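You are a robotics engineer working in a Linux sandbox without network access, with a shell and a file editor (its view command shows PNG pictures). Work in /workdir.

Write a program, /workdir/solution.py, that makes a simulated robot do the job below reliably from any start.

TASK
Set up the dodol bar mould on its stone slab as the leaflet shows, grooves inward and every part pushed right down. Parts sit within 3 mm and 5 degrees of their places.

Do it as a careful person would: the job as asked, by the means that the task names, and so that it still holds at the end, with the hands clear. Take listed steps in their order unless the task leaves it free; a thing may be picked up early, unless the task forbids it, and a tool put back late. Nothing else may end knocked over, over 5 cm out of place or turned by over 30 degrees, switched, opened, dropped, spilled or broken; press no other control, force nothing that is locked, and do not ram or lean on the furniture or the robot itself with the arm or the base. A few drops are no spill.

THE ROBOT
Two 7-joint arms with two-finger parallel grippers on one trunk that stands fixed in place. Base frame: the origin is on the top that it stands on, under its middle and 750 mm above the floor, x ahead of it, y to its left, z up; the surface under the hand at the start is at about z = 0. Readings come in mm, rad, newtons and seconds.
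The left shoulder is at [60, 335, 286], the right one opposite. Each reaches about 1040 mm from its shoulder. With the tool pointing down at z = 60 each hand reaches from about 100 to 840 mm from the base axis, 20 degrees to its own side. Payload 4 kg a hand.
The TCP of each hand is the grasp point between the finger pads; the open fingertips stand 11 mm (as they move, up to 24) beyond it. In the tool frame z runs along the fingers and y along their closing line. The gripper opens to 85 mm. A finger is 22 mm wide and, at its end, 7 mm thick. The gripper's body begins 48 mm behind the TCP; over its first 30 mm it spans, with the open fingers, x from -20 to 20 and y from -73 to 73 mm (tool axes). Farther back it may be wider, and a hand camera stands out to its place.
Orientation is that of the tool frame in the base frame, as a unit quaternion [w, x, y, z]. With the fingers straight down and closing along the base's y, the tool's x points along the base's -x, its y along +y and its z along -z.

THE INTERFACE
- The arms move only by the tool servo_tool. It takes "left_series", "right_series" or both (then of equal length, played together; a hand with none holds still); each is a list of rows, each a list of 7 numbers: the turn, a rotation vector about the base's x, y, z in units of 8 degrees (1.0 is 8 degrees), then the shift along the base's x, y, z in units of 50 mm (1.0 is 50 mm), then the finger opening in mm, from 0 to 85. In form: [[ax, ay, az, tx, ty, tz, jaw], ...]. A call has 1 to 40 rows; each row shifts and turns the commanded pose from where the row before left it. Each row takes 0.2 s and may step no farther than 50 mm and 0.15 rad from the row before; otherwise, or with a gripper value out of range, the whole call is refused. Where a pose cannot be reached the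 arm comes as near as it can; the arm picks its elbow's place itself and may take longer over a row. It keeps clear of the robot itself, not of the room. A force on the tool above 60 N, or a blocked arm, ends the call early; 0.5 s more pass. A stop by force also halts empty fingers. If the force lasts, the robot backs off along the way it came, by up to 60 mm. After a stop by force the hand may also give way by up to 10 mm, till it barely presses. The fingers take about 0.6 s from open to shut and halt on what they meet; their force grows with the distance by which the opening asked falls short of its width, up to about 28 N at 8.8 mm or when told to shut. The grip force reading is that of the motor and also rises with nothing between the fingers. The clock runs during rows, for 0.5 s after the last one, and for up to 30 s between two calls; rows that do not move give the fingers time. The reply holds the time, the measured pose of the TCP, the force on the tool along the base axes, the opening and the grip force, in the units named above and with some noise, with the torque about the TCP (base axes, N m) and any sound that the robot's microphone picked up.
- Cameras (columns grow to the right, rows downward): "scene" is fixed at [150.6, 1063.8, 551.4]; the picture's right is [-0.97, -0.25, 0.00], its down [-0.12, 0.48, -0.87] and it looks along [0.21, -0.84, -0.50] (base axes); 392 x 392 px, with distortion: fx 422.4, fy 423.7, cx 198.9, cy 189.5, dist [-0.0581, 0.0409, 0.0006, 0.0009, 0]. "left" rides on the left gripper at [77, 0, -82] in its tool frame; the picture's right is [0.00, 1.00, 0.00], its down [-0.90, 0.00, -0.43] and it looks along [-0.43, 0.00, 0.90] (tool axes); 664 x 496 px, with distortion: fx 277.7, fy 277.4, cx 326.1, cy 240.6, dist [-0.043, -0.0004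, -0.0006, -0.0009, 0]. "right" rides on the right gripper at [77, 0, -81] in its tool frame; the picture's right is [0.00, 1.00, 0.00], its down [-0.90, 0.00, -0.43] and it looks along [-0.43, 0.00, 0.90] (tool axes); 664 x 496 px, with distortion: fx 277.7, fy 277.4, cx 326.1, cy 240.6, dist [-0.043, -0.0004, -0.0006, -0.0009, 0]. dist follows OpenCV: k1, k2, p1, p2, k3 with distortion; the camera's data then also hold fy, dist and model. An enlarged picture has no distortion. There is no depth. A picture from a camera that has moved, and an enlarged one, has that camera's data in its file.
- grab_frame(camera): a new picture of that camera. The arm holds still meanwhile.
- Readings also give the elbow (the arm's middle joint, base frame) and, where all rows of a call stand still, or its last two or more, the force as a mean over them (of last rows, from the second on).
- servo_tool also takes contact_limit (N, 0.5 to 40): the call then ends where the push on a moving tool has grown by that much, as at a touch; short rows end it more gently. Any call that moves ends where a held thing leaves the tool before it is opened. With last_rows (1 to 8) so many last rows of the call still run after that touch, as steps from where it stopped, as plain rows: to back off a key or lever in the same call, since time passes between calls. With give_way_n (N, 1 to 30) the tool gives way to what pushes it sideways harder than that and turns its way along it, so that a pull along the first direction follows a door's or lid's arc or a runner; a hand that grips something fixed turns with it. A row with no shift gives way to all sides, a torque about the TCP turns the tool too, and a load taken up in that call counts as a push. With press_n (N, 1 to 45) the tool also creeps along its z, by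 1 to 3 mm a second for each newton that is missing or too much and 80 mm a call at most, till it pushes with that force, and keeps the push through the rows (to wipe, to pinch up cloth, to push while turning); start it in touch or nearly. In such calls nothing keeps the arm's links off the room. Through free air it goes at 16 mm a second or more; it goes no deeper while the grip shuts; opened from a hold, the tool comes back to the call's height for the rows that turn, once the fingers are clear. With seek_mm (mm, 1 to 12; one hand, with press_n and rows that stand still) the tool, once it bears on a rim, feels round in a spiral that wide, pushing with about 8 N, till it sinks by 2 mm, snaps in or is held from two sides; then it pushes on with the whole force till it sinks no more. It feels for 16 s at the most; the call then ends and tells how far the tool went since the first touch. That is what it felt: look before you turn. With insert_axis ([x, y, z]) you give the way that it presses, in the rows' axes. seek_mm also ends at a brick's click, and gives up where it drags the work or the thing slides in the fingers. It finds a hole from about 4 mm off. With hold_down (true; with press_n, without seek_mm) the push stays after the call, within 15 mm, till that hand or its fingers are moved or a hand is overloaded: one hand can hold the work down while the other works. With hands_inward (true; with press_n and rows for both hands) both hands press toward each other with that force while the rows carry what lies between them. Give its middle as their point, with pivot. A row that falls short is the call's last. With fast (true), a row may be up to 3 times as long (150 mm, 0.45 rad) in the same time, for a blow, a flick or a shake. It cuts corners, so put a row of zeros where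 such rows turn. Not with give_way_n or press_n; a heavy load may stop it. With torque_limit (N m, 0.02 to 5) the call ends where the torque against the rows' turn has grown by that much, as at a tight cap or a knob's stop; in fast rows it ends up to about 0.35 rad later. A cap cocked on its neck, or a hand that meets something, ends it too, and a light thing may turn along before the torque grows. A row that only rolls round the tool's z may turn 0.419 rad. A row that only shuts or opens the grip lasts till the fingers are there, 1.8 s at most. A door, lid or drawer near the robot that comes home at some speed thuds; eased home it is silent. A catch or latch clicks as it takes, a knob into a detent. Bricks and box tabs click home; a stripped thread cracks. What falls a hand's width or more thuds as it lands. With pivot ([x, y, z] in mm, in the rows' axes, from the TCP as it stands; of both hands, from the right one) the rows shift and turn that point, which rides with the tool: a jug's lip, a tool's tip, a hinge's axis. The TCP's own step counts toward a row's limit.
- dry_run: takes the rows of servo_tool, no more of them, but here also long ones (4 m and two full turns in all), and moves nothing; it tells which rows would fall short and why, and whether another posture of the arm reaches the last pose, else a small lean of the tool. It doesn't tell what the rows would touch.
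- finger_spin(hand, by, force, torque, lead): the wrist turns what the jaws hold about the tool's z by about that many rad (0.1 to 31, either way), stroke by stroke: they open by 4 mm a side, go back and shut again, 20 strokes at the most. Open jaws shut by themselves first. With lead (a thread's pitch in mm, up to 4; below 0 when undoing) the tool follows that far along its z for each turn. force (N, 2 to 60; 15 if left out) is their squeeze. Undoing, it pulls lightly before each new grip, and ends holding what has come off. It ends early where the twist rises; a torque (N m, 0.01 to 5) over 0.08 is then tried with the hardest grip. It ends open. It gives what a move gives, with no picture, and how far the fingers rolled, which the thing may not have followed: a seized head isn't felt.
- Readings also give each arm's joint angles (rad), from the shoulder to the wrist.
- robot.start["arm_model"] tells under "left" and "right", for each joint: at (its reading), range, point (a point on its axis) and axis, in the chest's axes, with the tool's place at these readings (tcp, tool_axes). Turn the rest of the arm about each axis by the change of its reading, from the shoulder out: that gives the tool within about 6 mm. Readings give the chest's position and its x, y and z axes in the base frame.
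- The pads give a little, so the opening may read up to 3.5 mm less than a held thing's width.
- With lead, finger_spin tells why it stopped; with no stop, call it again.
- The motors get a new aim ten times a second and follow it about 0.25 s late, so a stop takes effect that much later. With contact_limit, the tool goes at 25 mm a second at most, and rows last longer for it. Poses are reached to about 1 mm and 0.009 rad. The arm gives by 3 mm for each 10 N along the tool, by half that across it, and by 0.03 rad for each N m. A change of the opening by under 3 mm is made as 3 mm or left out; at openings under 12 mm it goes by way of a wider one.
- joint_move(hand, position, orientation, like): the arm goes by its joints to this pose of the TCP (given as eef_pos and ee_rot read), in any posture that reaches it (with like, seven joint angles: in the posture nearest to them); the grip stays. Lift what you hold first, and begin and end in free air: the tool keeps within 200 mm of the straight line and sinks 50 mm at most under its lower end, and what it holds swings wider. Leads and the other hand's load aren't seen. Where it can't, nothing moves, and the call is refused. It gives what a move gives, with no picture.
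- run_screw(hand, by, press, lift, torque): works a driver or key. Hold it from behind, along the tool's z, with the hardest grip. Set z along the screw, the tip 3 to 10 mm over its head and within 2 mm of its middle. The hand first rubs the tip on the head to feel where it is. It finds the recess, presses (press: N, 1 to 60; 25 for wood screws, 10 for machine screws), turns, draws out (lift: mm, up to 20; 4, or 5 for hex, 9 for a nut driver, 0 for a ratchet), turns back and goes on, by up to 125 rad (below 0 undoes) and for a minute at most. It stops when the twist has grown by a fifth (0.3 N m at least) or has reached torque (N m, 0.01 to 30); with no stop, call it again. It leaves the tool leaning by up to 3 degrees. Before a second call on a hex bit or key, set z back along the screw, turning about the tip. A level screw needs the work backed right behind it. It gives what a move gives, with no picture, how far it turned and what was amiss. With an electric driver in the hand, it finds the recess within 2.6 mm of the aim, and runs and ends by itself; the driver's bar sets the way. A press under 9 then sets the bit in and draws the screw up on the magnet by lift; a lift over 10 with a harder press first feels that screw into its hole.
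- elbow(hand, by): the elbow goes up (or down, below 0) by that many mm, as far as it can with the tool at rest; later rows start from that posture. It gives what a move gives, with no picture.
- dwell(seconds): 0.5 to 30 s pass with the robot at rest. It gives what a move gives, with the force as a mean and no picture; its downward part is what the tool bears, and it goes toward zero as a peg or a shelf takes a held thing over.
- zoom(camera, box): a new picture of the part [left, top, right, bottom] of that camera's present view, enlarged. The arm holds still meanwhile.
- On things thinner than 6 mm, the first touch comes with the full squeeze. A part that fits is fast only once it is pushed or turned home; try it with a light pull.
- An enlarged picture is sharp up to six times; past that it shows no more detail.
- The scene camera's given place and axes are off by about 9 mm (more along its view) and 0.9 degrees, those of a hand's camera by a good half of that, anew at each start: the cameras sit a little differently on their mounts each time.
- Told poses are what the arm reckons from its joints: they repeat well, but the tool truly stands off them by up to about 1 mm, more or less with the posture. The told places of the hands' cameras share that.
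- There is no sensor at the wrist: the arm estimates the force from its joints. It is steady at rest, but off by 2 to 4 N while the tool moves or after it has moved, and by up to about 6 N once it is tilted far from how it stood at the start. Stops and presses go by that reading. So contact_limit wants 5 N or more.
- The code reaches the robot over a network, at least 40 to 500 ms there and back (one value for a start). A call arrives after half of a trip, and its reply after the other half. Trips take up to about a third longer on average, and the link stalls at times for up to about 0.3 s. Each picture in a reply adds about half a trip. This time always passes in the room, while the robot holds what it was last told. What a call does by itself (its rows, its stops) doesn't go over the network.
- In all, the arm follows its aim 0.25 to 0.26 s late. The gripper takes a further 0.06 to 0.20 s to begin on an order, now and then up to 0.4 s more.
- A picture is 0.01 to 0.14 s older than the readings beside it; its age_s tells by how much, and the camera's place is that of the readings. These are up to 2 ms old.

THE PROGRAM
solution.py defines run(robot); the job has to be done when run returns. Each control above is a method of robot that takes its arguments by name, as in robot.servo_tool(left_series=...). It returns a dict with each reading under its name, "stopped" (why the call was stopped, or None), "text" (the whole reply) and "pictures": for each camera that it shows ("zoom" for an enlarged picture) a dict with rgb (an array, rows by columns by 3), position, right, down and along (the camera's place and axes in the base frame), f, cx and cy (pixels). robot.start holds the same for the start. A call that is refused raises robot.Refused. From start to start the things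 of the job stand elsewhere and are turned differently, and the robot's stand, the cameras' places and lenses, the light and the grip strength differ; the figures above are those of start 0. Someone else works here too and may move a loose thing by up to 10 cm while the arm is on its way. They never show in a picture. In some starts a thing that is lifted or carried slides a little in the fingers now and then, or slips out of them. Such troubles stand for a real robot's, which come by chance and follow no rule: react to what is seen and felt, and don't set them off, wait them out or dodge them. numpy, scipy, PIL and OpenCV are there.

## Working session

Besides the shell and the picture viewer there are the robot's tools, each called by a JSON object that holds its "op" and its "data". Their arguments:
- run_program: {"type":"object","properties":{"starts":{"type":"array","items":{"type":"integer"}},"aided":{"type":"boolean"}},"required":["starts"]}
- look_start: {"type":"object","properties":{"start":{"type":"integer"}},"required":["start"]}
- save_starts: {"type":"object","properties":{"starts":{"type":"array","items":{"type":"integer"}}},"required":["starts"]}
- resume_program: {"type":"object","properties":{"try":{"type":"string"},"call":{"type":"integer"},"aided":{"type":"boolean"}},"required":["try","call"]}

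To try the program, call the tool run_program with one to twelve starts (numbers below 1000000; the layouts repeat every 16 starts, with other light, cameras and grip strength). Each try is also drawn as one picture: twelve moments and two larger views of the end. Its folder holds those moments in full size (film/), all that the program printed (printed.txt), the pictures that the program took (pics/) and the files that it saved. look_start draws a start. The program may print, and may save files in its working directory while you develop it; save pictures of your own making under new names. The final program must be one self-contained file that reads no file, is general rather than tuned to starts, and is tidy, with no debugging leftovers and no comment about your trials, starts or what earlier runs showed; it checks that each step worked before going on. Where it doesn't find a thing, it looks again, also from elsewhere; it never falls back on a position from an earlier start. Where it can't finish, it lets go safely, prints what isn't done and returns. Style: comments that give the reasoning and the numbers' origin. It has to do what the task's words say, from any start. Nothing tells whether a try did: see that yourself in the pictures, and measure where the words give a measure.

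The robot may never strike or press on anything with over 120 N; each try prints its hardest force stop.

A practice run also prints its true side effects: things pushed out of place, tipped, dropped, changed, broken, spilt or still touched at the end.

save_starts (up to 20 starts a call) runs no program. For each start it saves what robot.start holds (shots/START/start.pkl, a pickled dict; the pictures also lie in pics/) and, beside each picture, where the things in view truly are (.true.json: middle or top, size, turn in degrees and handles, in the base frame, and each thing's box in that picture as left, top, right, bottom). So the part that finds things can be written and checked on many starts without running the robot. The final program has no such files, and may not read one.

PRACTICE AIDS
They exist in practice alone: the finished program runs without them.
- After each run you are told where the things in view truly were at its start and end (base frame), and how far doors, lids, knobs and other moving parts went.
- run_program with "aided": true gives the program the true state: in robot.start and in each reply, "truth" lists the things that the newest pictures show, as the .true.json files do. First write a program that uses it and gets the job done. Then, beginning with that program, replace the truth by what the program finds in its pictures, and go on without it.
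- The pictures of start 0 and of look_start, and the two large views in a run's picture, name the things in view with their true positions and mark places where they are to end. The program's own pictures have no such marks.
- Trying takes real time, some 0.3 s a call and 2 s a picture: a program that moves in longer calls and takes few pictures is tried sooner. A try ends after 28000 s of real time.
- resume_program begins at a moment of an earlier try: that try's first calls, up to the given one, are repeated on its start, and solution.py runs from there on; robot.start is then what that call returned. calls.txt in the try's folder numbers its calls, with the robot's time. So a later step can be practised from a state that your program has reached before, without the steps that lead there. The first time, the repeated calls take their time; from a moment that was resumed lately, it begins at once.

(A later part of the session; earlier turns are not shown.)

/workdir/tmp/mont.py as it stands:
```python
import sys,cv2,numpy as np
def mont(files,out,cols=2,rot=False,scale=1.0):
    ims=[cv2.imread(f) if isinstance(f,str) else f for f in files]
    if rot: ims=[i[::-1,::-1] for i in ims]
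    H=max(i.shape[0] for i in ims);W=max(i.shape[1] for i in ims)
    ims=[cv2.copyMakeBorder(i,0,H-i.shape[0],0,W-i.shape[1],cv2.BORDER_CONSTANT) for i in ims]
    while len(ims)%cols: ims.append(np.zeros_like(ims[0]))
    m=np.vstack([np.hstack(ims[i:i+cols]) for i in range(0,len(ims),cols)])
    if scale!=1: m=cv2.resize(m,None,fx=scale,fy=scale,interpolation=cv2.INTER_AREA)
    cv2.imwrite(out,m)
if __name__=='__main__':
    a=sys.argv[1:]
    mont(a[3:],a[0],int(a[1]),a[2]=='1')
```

{"op": "run_program", "data": {"starts": [149,150,151,152,153,154,155,156,157,158,159,160]}}

```text
start 149: the program ran to its end; ended at 664 s after 280 calls; force stops 0; side effects: none; picture: runs/026_start149/film.png
truly, at the start (base frame, mm): stone mould slab middle [296.0, -59.0, 26.0], turned -98.0 degrees; grooved side rail middle [101.0, 235.0, 27.0], turned -171.0 degrees; grooved side rail middle [268.0, 259.0, 29.0], turned -93.0 degrees; end board middle [371.0, -369.0, 29.0], turned -90.0 degrees; end board middle [403.0, -312.0, 29.0], turned -93.0 degrees; mould divider middle [256.0, -369.0, 34.0], turned -90.0 degrees; mould divider middle [311.0, -369.0, 34.0], turned -90.0 degrees; tie clip middle [353.0, 254.0, 27.0], turned -93.0 degrees; tie clip middle [456.0, 332.0, 21.0], turned -3.0 degrees; bar mould leaflet middle [588.0, -48.0, 133.0], turned -88.0 degrees; bar mould parts board middle [311.0, -369.0, 10.0], turned -90.0 degrees; bar mould parts board middle [298.0, 257.0, 11.0], turned -93.0 degrees
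truly, at the end (base frame, mm): stone mould slab middle [296.0, -59.0, 26.0], turned -98.0 degrees; grooved side rail middle [241.0, -52.0, 48.0], turned 82.0 degrees; grooved side rail middle [351.0, -66.0, 48.0], turned -98.0 degrees; end board middle [286.0, -140.0, 48.0], turned -7.0 degrees; end board middle [307.0, 23.0, 48.0], turned 173.0 degrees; mould divider middle [291.0, -97.0, 53.0], turned -7.0 degrees; mould divider middle [296.0, -58.0, 53.0], turned 173.0 degrees; mould divider middle [301.0, -20.0, 53.0], turned 173.0 degrees; tie clip middle [310.0, 45.0, 74.0], turned 173.0 degrees; tie clip middle [282.0, -163.0, 74.0], turned -7.0 degrees; bar mould parts board middle [311.0, -369.0, 10.0], turned -90.0 degrees; bar mould parts board middle [298.0, 257.0, 11.0], turned -93.0 degrees
The mould is set up.

start 150: the program ran to its end; ended at 610 s after 286 calls; force stops 0; side effects: none; picture: runs/026_start150/film.png
truly, at the start (base frame, mm): stone mould slab middle [358.0, -240.0, 26.0], turned -173.0 degrees; grooved side rail middle [143.0, 87.0, 26.0], turned -128.0 degrees; grooved side rail middle [329.0, 106.0, 29.0], turned 87.0 degrees; end board middle [384.0, -623.0, 29.0], turned 150.0 degrees; end board middle [468.0, -530.0, 29.0], turned -94.0 degrees; mould divider middle [238.0, -515.0, 34.0], turned -94.0 degrees; mould divider middle [293.0, -518.0, 34.0], turned -94.0 degrees; mould divider middle [348.0, -522.0, 34.0], turned -94.0 degrees; tie clip middle [390.0, 157.0, 27.0], turned -78.0 degrees; tie clip middle [493.0, 192.0, 21.0], turned 119.0 degrees; bar mould parts board middle [348.0, -522.0, 10.0], turned -94.0 degrees; bar mould parts board middle [337.0, 146.0, 11.0], turned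 -78.0 degrees; bar mould leaflet middle [635.0, -224.0, 133.0], turned -89.0 degrees
truly, at the end (base frame, mm): stone mould slab middle [358.0, -240.0, 26.0], turned -173.0 degrees; grooved side rail middle [365.0, -295.0, 48.0], turned -173.0 degrees; grooved side rail middle [352.0, -185.0, 48.0], turned 7.0 degrees; end board middle [440.0, -230.0, 48.0], turned 97.0 degrees; end board middle [277.0, -250.0, 48.0], turned -83.0 degrees; mould divider middle [320.0, -245.0, 53.0], turned 97.0 degrees; mould divider middle [359.0, -240.0, 53.0], turned 97.0 degrees; mould divider middle [397.0, -235.0, 53.0], turned 97.0 degrees; tie clip middle [254.0, -253.0, 74.0], turned -83.0 degrees; tie clip middle [462.0, -228.0, 74.0], turned 97.0 degrees; bar mould parts board middle [348.0, -522.0, 10.0], turned -94.0 degrees; bar mould parts board middle [337.0, 146.0, 11.0], turned -78.0 degrees
The mould is set up.

start 151: the program ran to its end; ended at 662 s after 283 calls; force stops 0; side effects: none; picture: runs/026_start151/film.png
truly, at the start (base frame, mm): stone mould slab middle [378.0, -105.0, 26.0], turned -92.0 degrees; grooved side rail middle [155.0, 140.0, 27.0], turned -119.0 degrees; grooved side rail middle [300.0, 229.0, 29.0], turned -88.0 degrees; end board middle [415.0, -530.0, 29.0], turned -95.0 degrees; end board middle [454.0, -377.0, 29.0], turned -103.0 degrees; mould divider middle [291.0, -448.0, 34.0], turned -89.0 degrees; mould divider middle [346.0, -447.0, 34.0], turned -89.0 degrees; tie clip middle [444.0, 170.0, 21.0], turned 20.0 degrees; tie clip middle [476.0, 254.0, 25.0], turned 160.0 degrees; bar mould parts board middle [346.0, -447.0, 10.0], turned -89.0 degrees; bar mould leaflet middle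 [639.0, -154.0, 133.0], turned -91.0 degrees; bar mould parts board middle [330.0, 230.0, 11.0], turned -88.0 degrees
truly, at the end (base frame, mm): stone mould slab middle [378.0, -105.0, 26.0], turned -92.0 degrees; grooved side rail middle [323.0, -104.0, 48.0], turned 88.0 degrees; grooved side rail middle [434.0, -107.0, 48.0], turned -92.0 degrees; end board middle [375.0, -187.0, 48.0], turned 178.0 degrees; end board middle [381.0, -23.0, 48.0], turned 178.0 degrees; mould divider middle [377.0, -144.0, 53.0], turned -2.0 degrees; mould divider middle [380.0, -66.0, 53.0], turned -2.0 degrees; mould divider middle [379.0, -105.0, 53.0], turned -2.0 degrees; tie clip middle [375.0, -211.0, 74.0], turned -2.0 degrees; tie clip middle [382.0, 0.0, 74.0], turned 179.0 degrees; bar mould parts board middle [346.0, -447.0, 10.0], turned -89.0 degrees; bar mould parts board middle [330.0, 230.0, 11.0], turned -88.0 degrees
The mould is set up.

start 152: the program ran to its end; ended at 645 s after 291 calls; force stops 0; side effects: none; picture: runs/026_start152/film.png
truly, at the start (base frame, mm): stone mould slab middle [300.0, -66.0, 26.0], turned 9.0 degrees; grooved side rail middle [202.0, 243.0, 29.0], turned 80.0 degrees; grooved side rail middle [290.0, 270.0, 29.0], turned -92.0 degrees; end board middle [388.0, -336.0, 29.0], turned 74.0 degrees; end board middle [330.0, -279.0, 29.0], turned -112.0 degrees; mould divider middle [239.0, -399.0, 34.0], turned -93.0 degrees; mould divider middle [294.0, -402.0, 34.0], turned -93.0 degrees; mould divider middle [348.0, -404.0, 34.0], turned -93.0 degrees; tie clip middle [361.0, 282.0, 27.0], turned -98.0 degrees; tie clip middle [449.0, 267.0, 26.0], turned -19.0 degrees; bar mould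 leaflet middle [626.0, -13.0, 133.0], turned -88.0 degrees; bar mould parts board middle [307.0, 290.0, 11.0], turned -98.0 degrees; bar mould parts board middle [348.0, -404.0, 10.0], turned -93.0 degrees
truly, at the end (base frame, mm): stone mould slab middle [300.0, -66.0, 26.0], turned 9.0 degrees; grooved side rail middle [291.0, -12.0, 48.0], turned 9.0 degrees; grooved side rail middle [309.0, -120.0, 48.0], turned -171.0 degrees; end board middle [219.0, -79.0, 48.0], turned -81.0 degrees; end board middle [381.0, -52.0, 48.0], turned 99.0 degrees; mould divider middle [262.0, -72.0, 53.0], turned 99.0 degrees; mould divider middle [339.0, -60.0, 53.0], turned 99.0 degrees; mould divider middle [300.0, -65.0, 53.0], turned 99.0 degrees; tie clip middle [197.0, -83.0, 74.0], turned 100.0 degrees; tie clip middle [404.0, -50.0, 74.0], turned -80.0 degrees; bar mould parts board middle [348.0, -404.0, 10.0], turned -93.0 degrees; bar mould parts board middle [307.0, 290.0, 11.0], turned -98.0 degrees; bar mould leaflet middle [626.0, -13.0, 133.0], turned -88.0 degrees
The mould is set up.

start 153: the program ran to its end; ended at 617 s after 289 calls; force stops 0; side effects: none; picture: runs/026_start153/film.png
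truly, at the start (base frame, mm): stone mould slab middle [360.0, -20.0, 26.0], turned -180.0 degrees; grooved side rail middle [247.0, 351.0, 29.0], turned -103.0 degrees; grooved side rail middle [338.0, 327.0, 29.0], turned -108.0 degrees; end board middle [430.0, -400.0, 29.0], turned -124.0 degrees; end board middle [513.0, -261.0, 27.0], turned 180.0 degrees; mould divider middle [235.0, -312.0, 34.0], turned -90.0 degrees; mould divider middle [290.0, -312.0, 34.0], turned -90.0 degrees; mould divider middle [345.0, -312.0, 34.0], turned -90.0 degrees; tie clip middle [400.0, 293.0, 27.0], turned -98.0 degrees; tie clip middle [509.0, 372.0, 21.0], turned 13.0 degrees; bar mould parts board middle [345.0, 300.0, 11.0], turned -98.0 degrees; bar mould leaflet middle [636.0, 14.0, 133.0], turned -90.0 degrees; bar mould parts board middle [345.0, -312.0, 10.0], turned -90.0 degrees
truly, at the end (base frame, mm): stone mould slab middle [360.0, -20.0, 26.0], turned -180.0 degrees; grooved side rail middle [360.0, 35.0, 48.0], turned 0.0 degrees; grooved side rail middle [360.0, -75.0, 48.0], turned 180.0 degrees; end board middle [278.0, -21.0, 48.0], turned -90.0 degrees; end board middle [442.0, -20.0, 48.0], turned -90.0 degrees; mould divider middle [321.0, -21.0, 53.0], turned -90.0 degrees; mould divider middle [360.0, -21.0, 53.0], turned 90.0 degrees; mould divider middle [399.0, -20.0, 53.0], turned -90.0 degrees; tie clip middle [465.0, -21.0, 74.0], turned -90.0 degrees; tie clip middle [255.0, -20.0, 74.0], turned 90.0 degrees; bar mould parts board middle [345.0, 300.0, 11.0], turned -98.0 degrees; bar mould parts board middle [345.0, -312.0, 10.0], turned -90.0 degrees
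The mould is set up.

start 154: the program ran to its end; ended at 687 s after 305 calls; force stops 0; side effects: none; picture: runs/026_start154/film.png
truly, at the start (base frame, mm): stone mould slab middle [405.0, -109.0, 26.0], turned -82.0 degrees; grooved side rail middle [146.0, 213.0, 28.0], turned -19.0 degrees; grooved side rail middle [298.0, 211.0, 29.0], turned -99.0 degrees; end board middle [428.0, -462.0, 29.0], turned -101.0 degrees; end board middle [511.0, -364.0, 21.0], turned 89.0 degrees; mould divider middle [235.0, -412.0, 34.0], turned -90.0 degrees; mould divider middle [290.0, -412.0, 34.0], turned -90.0 degrees; mould divider middle [345.0, -412.0, 34.0], turned -90.0 degrees; tie clip middle [379.0, 119.0, 16.0], turned -137.0 degrees; tie clip middle [459.0, 281.0, 22.0], turned 95.0 degrees; bar mould leaflet middle [634.0, -43.0, 133.0], turned -92.0 degrees; bar mould parts board middle [345.0, -412.0, 10.0], turned -90.0 degrees; bar mould parts board middle [327.0, 206.0, 11.0], turned -99.0 degrees
truly, at the end (base frame, mm): stone mould slab middle [405.0, -109.0, 26.0], turned -82.0 degrees; grooved side rail middle [351.0, -117.0, 48.0], turned 98.0 degrees; grooved side rail middle [460.0, -101.0, 48.0], turned -82.0 degrees; end board middle [394.0, -27.0, 48.0], turned -172.0 degrees; end board middle [417.0, -190.0, 48.0], turned 8.0 degrees; mould divider middle [411.0, -147.0, 53.0], turned 8.0 degrees; mould divider middle [400.0, -70.0, 53.0], turned 8.0 degrees; mould divider middle [406.0, -108.0, 53.0], turned 8.0 degrees; tie clip middle [391.0, -4.0, 74.0], turned -172.0 degrees; tie clip middle [420.0, -213.0, 74.0], turned -171.0 degrees; bar mould parts board middle [345.0, -412.0, 10.0], turned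 -90.0 degrees; bar mould parts board middle [327.0, 206.0, 11.0], turned -99.0 degrees
The mould is set up.

start 155: the program ran to its end; ended at 659 s after 291 calls; force stops 0; side effects: none; picture: runs/026_start155/film.png
truly, at the start (base frame, mm): stone mould slab middle [280.0, -13.0, 26.0], turned -22.0 degrees; grooved side rail middle [139.0, 236.0, 28.0], turned 171.0 degrees; grooved side rail middle [290.0, 289.0, 29.0], turned -83.0 degrees; end board middle [404.0, -430.0, 29.0], turned -80.0 degrees; end board middle [486.0, -399.0, 29.0], turned 28.0 degrees; mould divider middle [238.0, -348.0, 34.0], turned -85.0 degrees; mould divider middle [292.0, -343.0, 34.0], turned -85.0 degrees; mould divider middle [347.0, -339.0, 34.0], turned -85.0 degrees; tie clip middle [357.0, 299.0, 27.0], turned -83.0 degrees; tie clip middle [413.0, 314.0, 27.0], turned -84.0 degrees; bar mould leaflet middle [636.0, -15.0, 133.0], turned -88.0 degrees; bar mould parts board middle [303.0, 292.0, 11.0], turned -83.0 degrees; bar mould parts board middle [347.0, -339.0, 10.0], turned -85.0 degrees
truly, at the end (base frame, mm): stone mould slab middle [280.0, -13.0, 26.0], turned -22.0 degrees; grooved side rail middle [259.0, -65.0, 48.0], turned 158.0 degrees; grooved side rail middle [300.0, 37.0, 48.0], turned -22.0 degrees; end board middle [203.0, 17.0, 48.0], turned 68.0 degrees; end board middle [356.0, -44.0, 48.0], turned 68.0 degrees; mould divider middle [244.0, 0.0, 53.0], turned 68.0 degrees; mould divider middle [280.0, -14.0, 53.0], turned 68.0 degrees; mould divider middle [316.0, -28.0, 53.0], turned 68.0 degrees; tie clip middle [378.0, -53.0, 74.0], turned 68.0 degrees; tie clip middle [182.0, 25.0, 74.0], turned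 68.0 degrees; bar mould parts board middle [347.0, -339.0, 10.0], turned -85.0 degrees; bar mould parts board middle [303.0, 292.0, 11.0], turned -83.0 degrees
The mould is set up.

start 156: the program ran to its end; ended at 1223 s after 454 calls; force stops 0; side effects: none; picture: runs/026_start156/film.png
truly, at the start (base frame, mm): stone mould slab middle [292.0, -71.0, 26.0], turned 160.0 degrees; grooved side rail middle [149.0, 199.0, 29.0], turned -82.0 degrees; grooved side rail middle [251.0, 241.0, 29.0], turned -101.0 degrees; end board middle [298.0, -307.0, 29.0], turned -169.0 degrees; end board middle [404.0, -460.0, 29.0], turned -118.0 degrees; mould divider middle [191.0, -387.0, 34.0], turned -89.0 degrees; mould divider middle [246.0, -386.0, 34.0], turned -89.0 degrees; mould divider middle [301.0, -385.0, 34.0], turned -89.0 degrees; tie clip middle [341.0, 229.0, 27.0], turned -91.0 degrees; tie clip middle [449.0, 263.0, 21.0], turned 162.0 degrees; bar mould leaflet middle [588.0, -44.0, 133.0], turned -90.0 degrees; bar mould parts board middle [301.0, -385.0, 10.0], turned -89.0 degrees; bar mould parts board middle [286.0, 229.0, 11.0], turned -91.0 degrees
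truly, at the end (base frame, mm): stone mould slab middle [292.0, -71.0, 26.0], turned 160.0 degrees; grooved side rail middle [311.0, -20.0, 48.0], turned -20.0 degrees; grooved side rail middle [273.0, -124.0, 48.0], turned 160.0 degrees; end board middle [215.0, -43.0, 48.0], turned 70.0 degrees; end board middle [368.0, -101.0, 48.0], turned -110.0 degrees; mould divider middle [255.0, -58.0, 53.0], turned 70.0 degrees; mould divider middle [292.0, -71.0, 53.0], turned 70.0 degrees; mould divider middle [328.0, -86.0, 53.0], turned 70.0 degrees; tie clip middle [193.0, -35.0, 74.0], turned 70.0 degrees; tie clip middle [391.0, -109.0, 74.0], turned -110.0 degrees; bar mould parts board middle [301.0, -385.0, 10.0], turned -89.0 degrees; bar mould parts board middle [286.0, 229.0, 11.0], turned -91.0 degrees; bar mould leaflet middle [588.0, -44.0, 133.0], turned -90.0 degrees
Mishap: the rail slipped out of the fingers.
Mishap: the divider slipped out of the fingers.
Mishap: the left arm was stopped on its way: stopped (left hand): the held thing left the tool; the commanded pose is now the measured one.
The mould is set up.

start 157: the program ran to its end; ended at 565 s after 281 calls; force stops 0; side effects: none; picture: runs/026_start157/film.png
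truly, at the start (base frame, mm): stone mould slab middle [368.0, -11.0, 26.0], turned -88.0 degrees; grooved side rail middle [107.0, 146.0, 21.0], turned 153.0 degrees; grooved side rail middle [303.0, 298.0, 29.0], turned -95.0 degrees; end board middle [472.0, -400.0, 29.0], turned 167.0 degrees; end board middle [467.0, -263.0, 29.0], turned -168.0 degrees; mould divider middle [297.0, -326.0, 34.0], turned -86.0 degrees; mould divider middle [352.0, -322.0, 34.0], turned -86.0 degrees; tie clip middle [382.0, 313.0, 27.0], turned -112.0 degrees; tie clip middle [466.0, 285.0, 27.0], turned -98.0 degrees; bar mould leaflet middle [632.0, -42.0, 133.0], turned -91.0 degrees; bar mould parts board middle [352.0, -322.0, 10.0], turned -86.0 degrees; bar mould parts board middle [333.0, 296.0, 11.0], turned -95.0 degrees
truly, at the end (base frame, mm): stone mould slab middle [368.0, -11.0, 26.0], turned -88.0 degrees; grooved side rail middle [313.0, -12.0, 48.0], turned 92.0 degrees; grooved side rail middle [423.0, -9.0, 48.0], turned -88.0 degrees; end board middle [366.0, 72.0, 48.0], turned -178.0 degrees; end board middle [371.0, -92.0, 48.0], turned 2.0 degrees; mould divider middle [370.0, -49.0, 53.0], turned 2.0 degrees; mould divider middle [368.0, -10.0, 53.0], turned 2.0 degrees; mould divider middle [368.0, 29.0, 53.0], turned 2.0 degrees; tie clip middle [371.0, -116.0, 74.0], turned -178.0 degrees; tie clip middle [365.0, 94.0, 74.0], turned -178.0 degrees; bar mould parts board middle [352.0, -322.0, 10.0], turned -86.0 degrees; bar mould parts board middle [333.0, 296.0, 11.0], turned -95.0 degrees
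The mould is set up.

start 158: the program ran to its end; ended at 937 s after 410 calls; force stops 0; side effects: none; picture: runs/026_start158/film.png
truly, at the start (base frame, mm): stone mould slab middle [304.0, -11.0, 26.0], turned 94.0 degrees; grooved side rail middle [244.0, 287.0, 29.0], turned -83.0 degrees; grooved side rail middle [328.0, 311.0, 29.0], turned 114.0 degrees; end board middle [329.0, -332.0, 29.0], turned -92.0 degrees; end board middle [472.0, -351.0, 29.0], turned -91.0 degrees; mould divider middle [242.0, -345.0, 34.0], turned -91.0 degrees; mould divider middle [297.0, -347.0, 34.0], turned -91.0 degrees; mould divider middle [352.0, -348.0, 34.0], turned -91.0 degrees; tie clip middle [403.0, 305.0, 27.0], turned -83.0 degrees; tie clip middle [467.0, 312.0, 27.0], turned -83.0 degrees; bar mould parts board middle [348.0, 299.0, 11.0], turned -83.0 degrees; bar mould parts board middle [352.0, -348.0, 10.0], turned -91.0 degrees; bar mould leaflet middle [637.0, -3.0, 133.0], turned -90.0 degrees
truly, at the end (base frame, mm): stone mould slab middle [304.0, -11.0, 26.0], turned 94.0 degrees; grooved side rail middle [249.0, -14.0, 48.0], turned 94.0 degrees; grooved side rail middle [359.0, -6.0, 48.0], turned -86.0 degrees; end board middle [311.0, -92.0, 48.0], turned 4.0 degrees; end board middle [299.0, 71.0, 48.0], turned -176.0 degrees; mould divider middle [307.0, -49.0, 53.0], turned 4.0 degrees; mould divider middle [304.0, -10.0, 53.0], turned -176.0 degrees; mould divider middle [302.0, 29.0, 53.0], turned -176.0 degrees; tie clip middle [312.0, -115.0, 74.0], turned 4.0 degrees; tie clip middle [297.0, 95.0, 74.0], turned 4.0 degrees; bar mould parts board middle [348.0, 299.0, 11.0], turned -83.0 degrees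; bar mould parts board middle [351.0, -348.0, 10.0], turned -91.0 degrees
Mishap: the left arm was stopped on its way: stopped (left hand): the held thing left the tool; the commanded pose is now the measured one.
Mishap: the left arm was stopped on its way: stopped (left hand): the held thing left the tool; the commanded pose is now the measured one.
The mould is set up.

start 159: the program ran to its end; ended at 580 s after 287 calls; force stops 0; side effects: none; picture: runs/026_start159/film.png
truly, at the start (base frame, mm): stone mould slab middle [336.0, 94.0, 26.0], turned -97.0 degrees; grooved side rail middle [190.0, 518.0, 28.0], turned -126.0 degrees; grooved side rail middle [317.0, 398.0, 29.0], turned -94.0 degrees; end board middle [405.0, -212.0, 29.0], turned -90.0 degrees; end board middle [395.0, -303.0, 29.0], turned 14.0 degrees; mould divider middle [235.0, -212.0, 34.0], turned -90.0 degrees; mould divider middle [290.0, -212.0, 34.0], turned -90.0 degrees; mould divider middle [345.0, -212.0, 34.0], turned -90.0 degrees; tie clip middle [406.0, 488.0, 22.0], turned 83.0 degrees; tie clip middle [364.0, 442.0, 25.0], turned 88.0 degrees; bar mould leaflet middle [627.0, 113.0, 133.0], turned -91.0 degrees; bar mould parts board middle [347.0, 395.0, 11.0], turned -94.0 degrees; bar mould parts board middle [345.0, -212.0, 10.0], turned -90.0 degrees
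truly, at the end (base frame, mm): stone mould slab middle [336.0, 94.0, 26.0], turned -97.0 degrees; grooved side rail middle [281.0, 102.0, 48.0], turned 83.0 degrees; grooved side rail middle [390.0, 88.0, 48.0], turned -97.0 degrees; end board middle [325.0, 14.0, 48.0], turned -7.0 degrees; end board middle [346.0, 177.0, 48.0], turned -7.0 degrees; mould divider middle [331.0, 57.0, 53.0], turned -7.0 degrees; mould divider middle [336.0, 95.0, 53.0], turned -7.0 degrees; mould divider middle [341.0, 134.0, 53.0], turned 173.0 degrees; tie clip middle [323.0, -10.0, 74.0], turned -7.0 degrees; tie clip middle [349.0, 199.0, 74.0], turned -7.0 degrees; bar mould parts board middle [347.0, 395.0, 11.0], turned -94.0 degrees; bar mould parts board middle [345.0, -212.0, 10.0], turned -90.0 degrees
The mould is set up.

start 160: the program ran to its end; ended at 1316 s after 479 calls; force stops 0; side effects: none; picture: runs/026_start160/film.png
truly, at the start (base frame, mm): stone mould slab middle [402.0, 192.0, 26.0], turned -94.0 degrees; grooved side rail middle [162.0, 503.0, 27.0], turned 127.0 degrees; grooved side rail middle [529.0, 462.0, 17.0], turned 88.0 degrees; end board middle [404.0, -130.0, 29.0], turned -99.0 degrees; end board middle [532.0, -165.0, 6.0], turned 98.0 degrees; mould divider middle [236.0, -105.0, 34.0], turned -99.0 degrees; mould divider middle [290.0, -113.0, 34.0], turned -99.0 degrees; mould divider middle [345.0, -121.0, 34.0], turned -99.0 degrees; tie clip middle [294.0, 541.0, 25.0], turned 105.0 degrees; tie clip middle [383.0, 464.0, 27.0], turned -66.0 degrees; bar mould parts board middle [345.0, -121.0, 10.0], turned -99.0 degrees; bar mould parts board middle [345.0, 487.0, 11.0], turned -90.0 degrees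; bar mould leaflet middle [637.0, 269.0, 133.0], turned -92.0 degrees
truly, at the end (base frame, mm): stone mould slab middle [402.0, 192.0, 26.0], turned -94.0 degrees; grooved side rail middle [457.0, 188.0, 48.0], turned -94.0 degrees; grooved side rail middle [347.0, 197.0, 48.0], turned -94.0 degrees; end board middle [408.0, 274.0, 48.0], turned 175.0 degrees; end board middle [396.0, 111.0, 48.0], turned -5.0 degrees; mould divider middle [399.0, 154.0, 53.0], turned 176.0 degrees; mould divider middle [402.0, 192.0, 53.0], turned 176.0 degrees; mould divider middle [405.0, 231.0, 53.0], turned 176.0 degrees; tie clip middle [394.0, 88.0, 74.0], turned 176.0 degrees; tie clip middle [410.0, 298.0, 74.0], turned -4.0 degrees; bar mould parts board middle [345.0, 487.0, 11.0], turned -90.0 degrees; bar mould parts board middle [345.0, -121.0, 10.0], turned -99.0 degrees; bar mould leaflet middle [638.0, 269.0, 133.0], turned -92.0 degrees
Mishap: the left arm was stopped on its way: stopped (left hand): the held thing left the tool; the commanded pose is now the measured one.
Mishap: the divider slipped out of the fingers.
Mishap: the clip slipped out of the fingers.
The mould is set up.
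```

```bash
cd /workdir; f(){ ls runs/$1/pics/*_left.png | tail -3 | head -1; }; python tmp/mont.py tmp/m.png 3 0 runs/025_start143/pics/293_right.png runs/025_start143/pics/344_right.png runs/025_start143/pics/395_right.png $(f 026_start156) $(f 026_start158) $(f 026_start160); python -c "
from PIL import Image; im=Image.open('/workdir/tmp/m.png'); print(im.size); im.resize((im.width*3//4,im.height*3//4),Image.LANCZOS).save('/workdir/tmp/m2.png')"; cat runs/02[456]_start*/printed.txt | grep Mishap | sed 's/the \(left\|right\) arm was.*left the tool.*/left the tool/' | sort | uniq -c; grep -l Mishap runs/02[456]_start*/printed.txt | wc -l; md5sum solution.py runs/026_start160/solution.py runs/024_start125/solution.py
```

```text
(1992, 992)
      8 Mishap: left the tool
      2 Mishap: the clip slipped out of the fingers.
      4 Mishap: the divider slipped out of the fingers.
      1 Mishap: the fingers shut to 4.1 mm on the divider, not to 44 mm.
      1 Mishap: the fingers shut to 4.1 mm on the divider, not to 48 mm.
      2 Mishap: the rail slipped out of the fingers.
10
29cff48a937c1c4cb329413b64f97e42  solution.py
29cff48a937c1c4cb329413b64f97e42  runs/026_start160/solution.py
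29cff48a937c1c4cb329413b64f97e42  runs/024_start125/solution.py
```

View /workdir/tmp/m2.png

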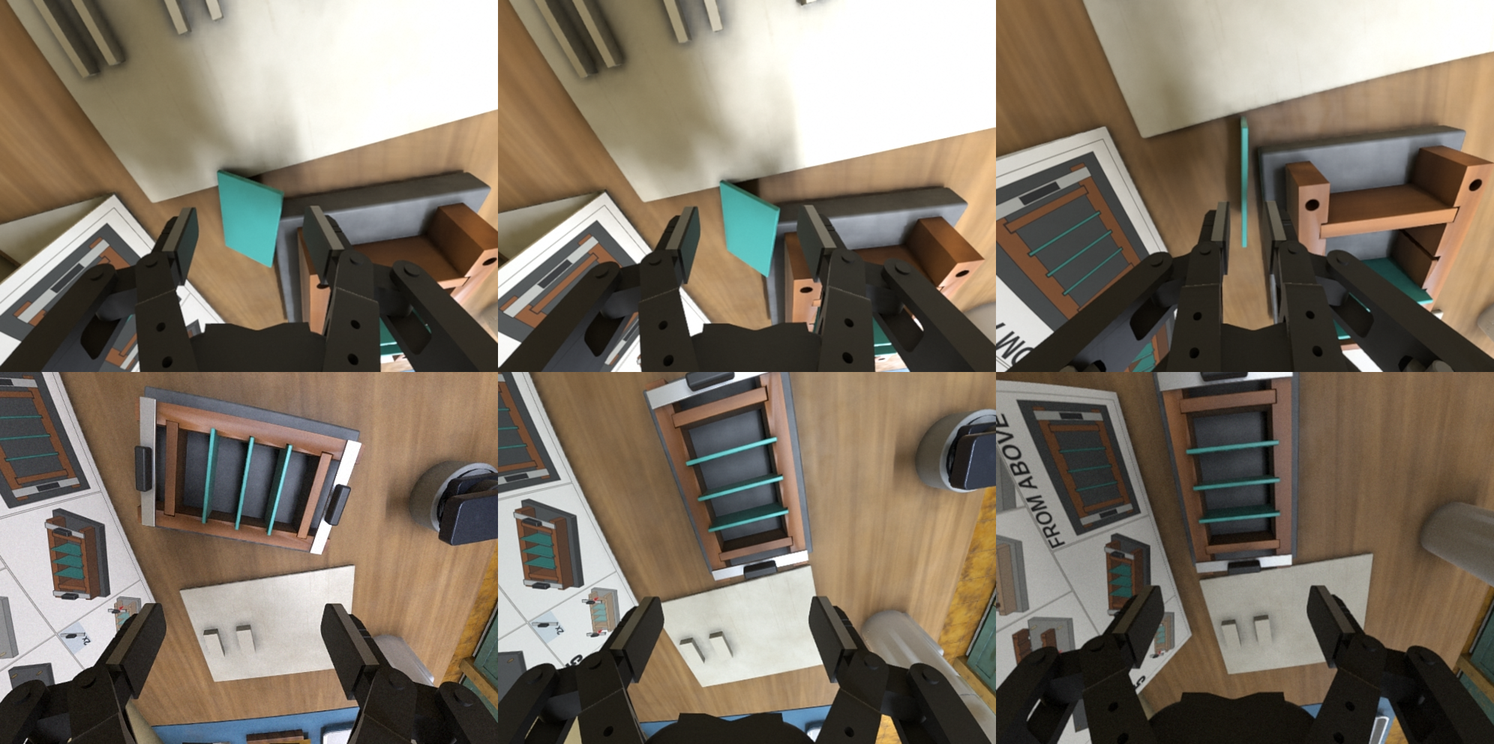

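```bash
cd /workdir; grep -n -i -E "\btrial|\bstart [0-9]|earlier run|debug|# dev|truth|pickle|imwrite|imread|[^_.a-z]open\(|^import|^from|print\(" solution.py; python -m py_compile solution.py && echo ok; md5sum solution.py
```

```text
8:import collections
9:import contextlib
10:import functools
11:import itertools
13:import cv2
14:import numpy as np
15:from scipy.spatial.transform import Rotation
2068:                print(f"Mishap: {failure}.")
2089:    print("Not in place: " + ", ".join(undone) if undone else "The mould is set up.")
ok
29cff48a937c1c4cb329413b64f97e42  solution.py
```

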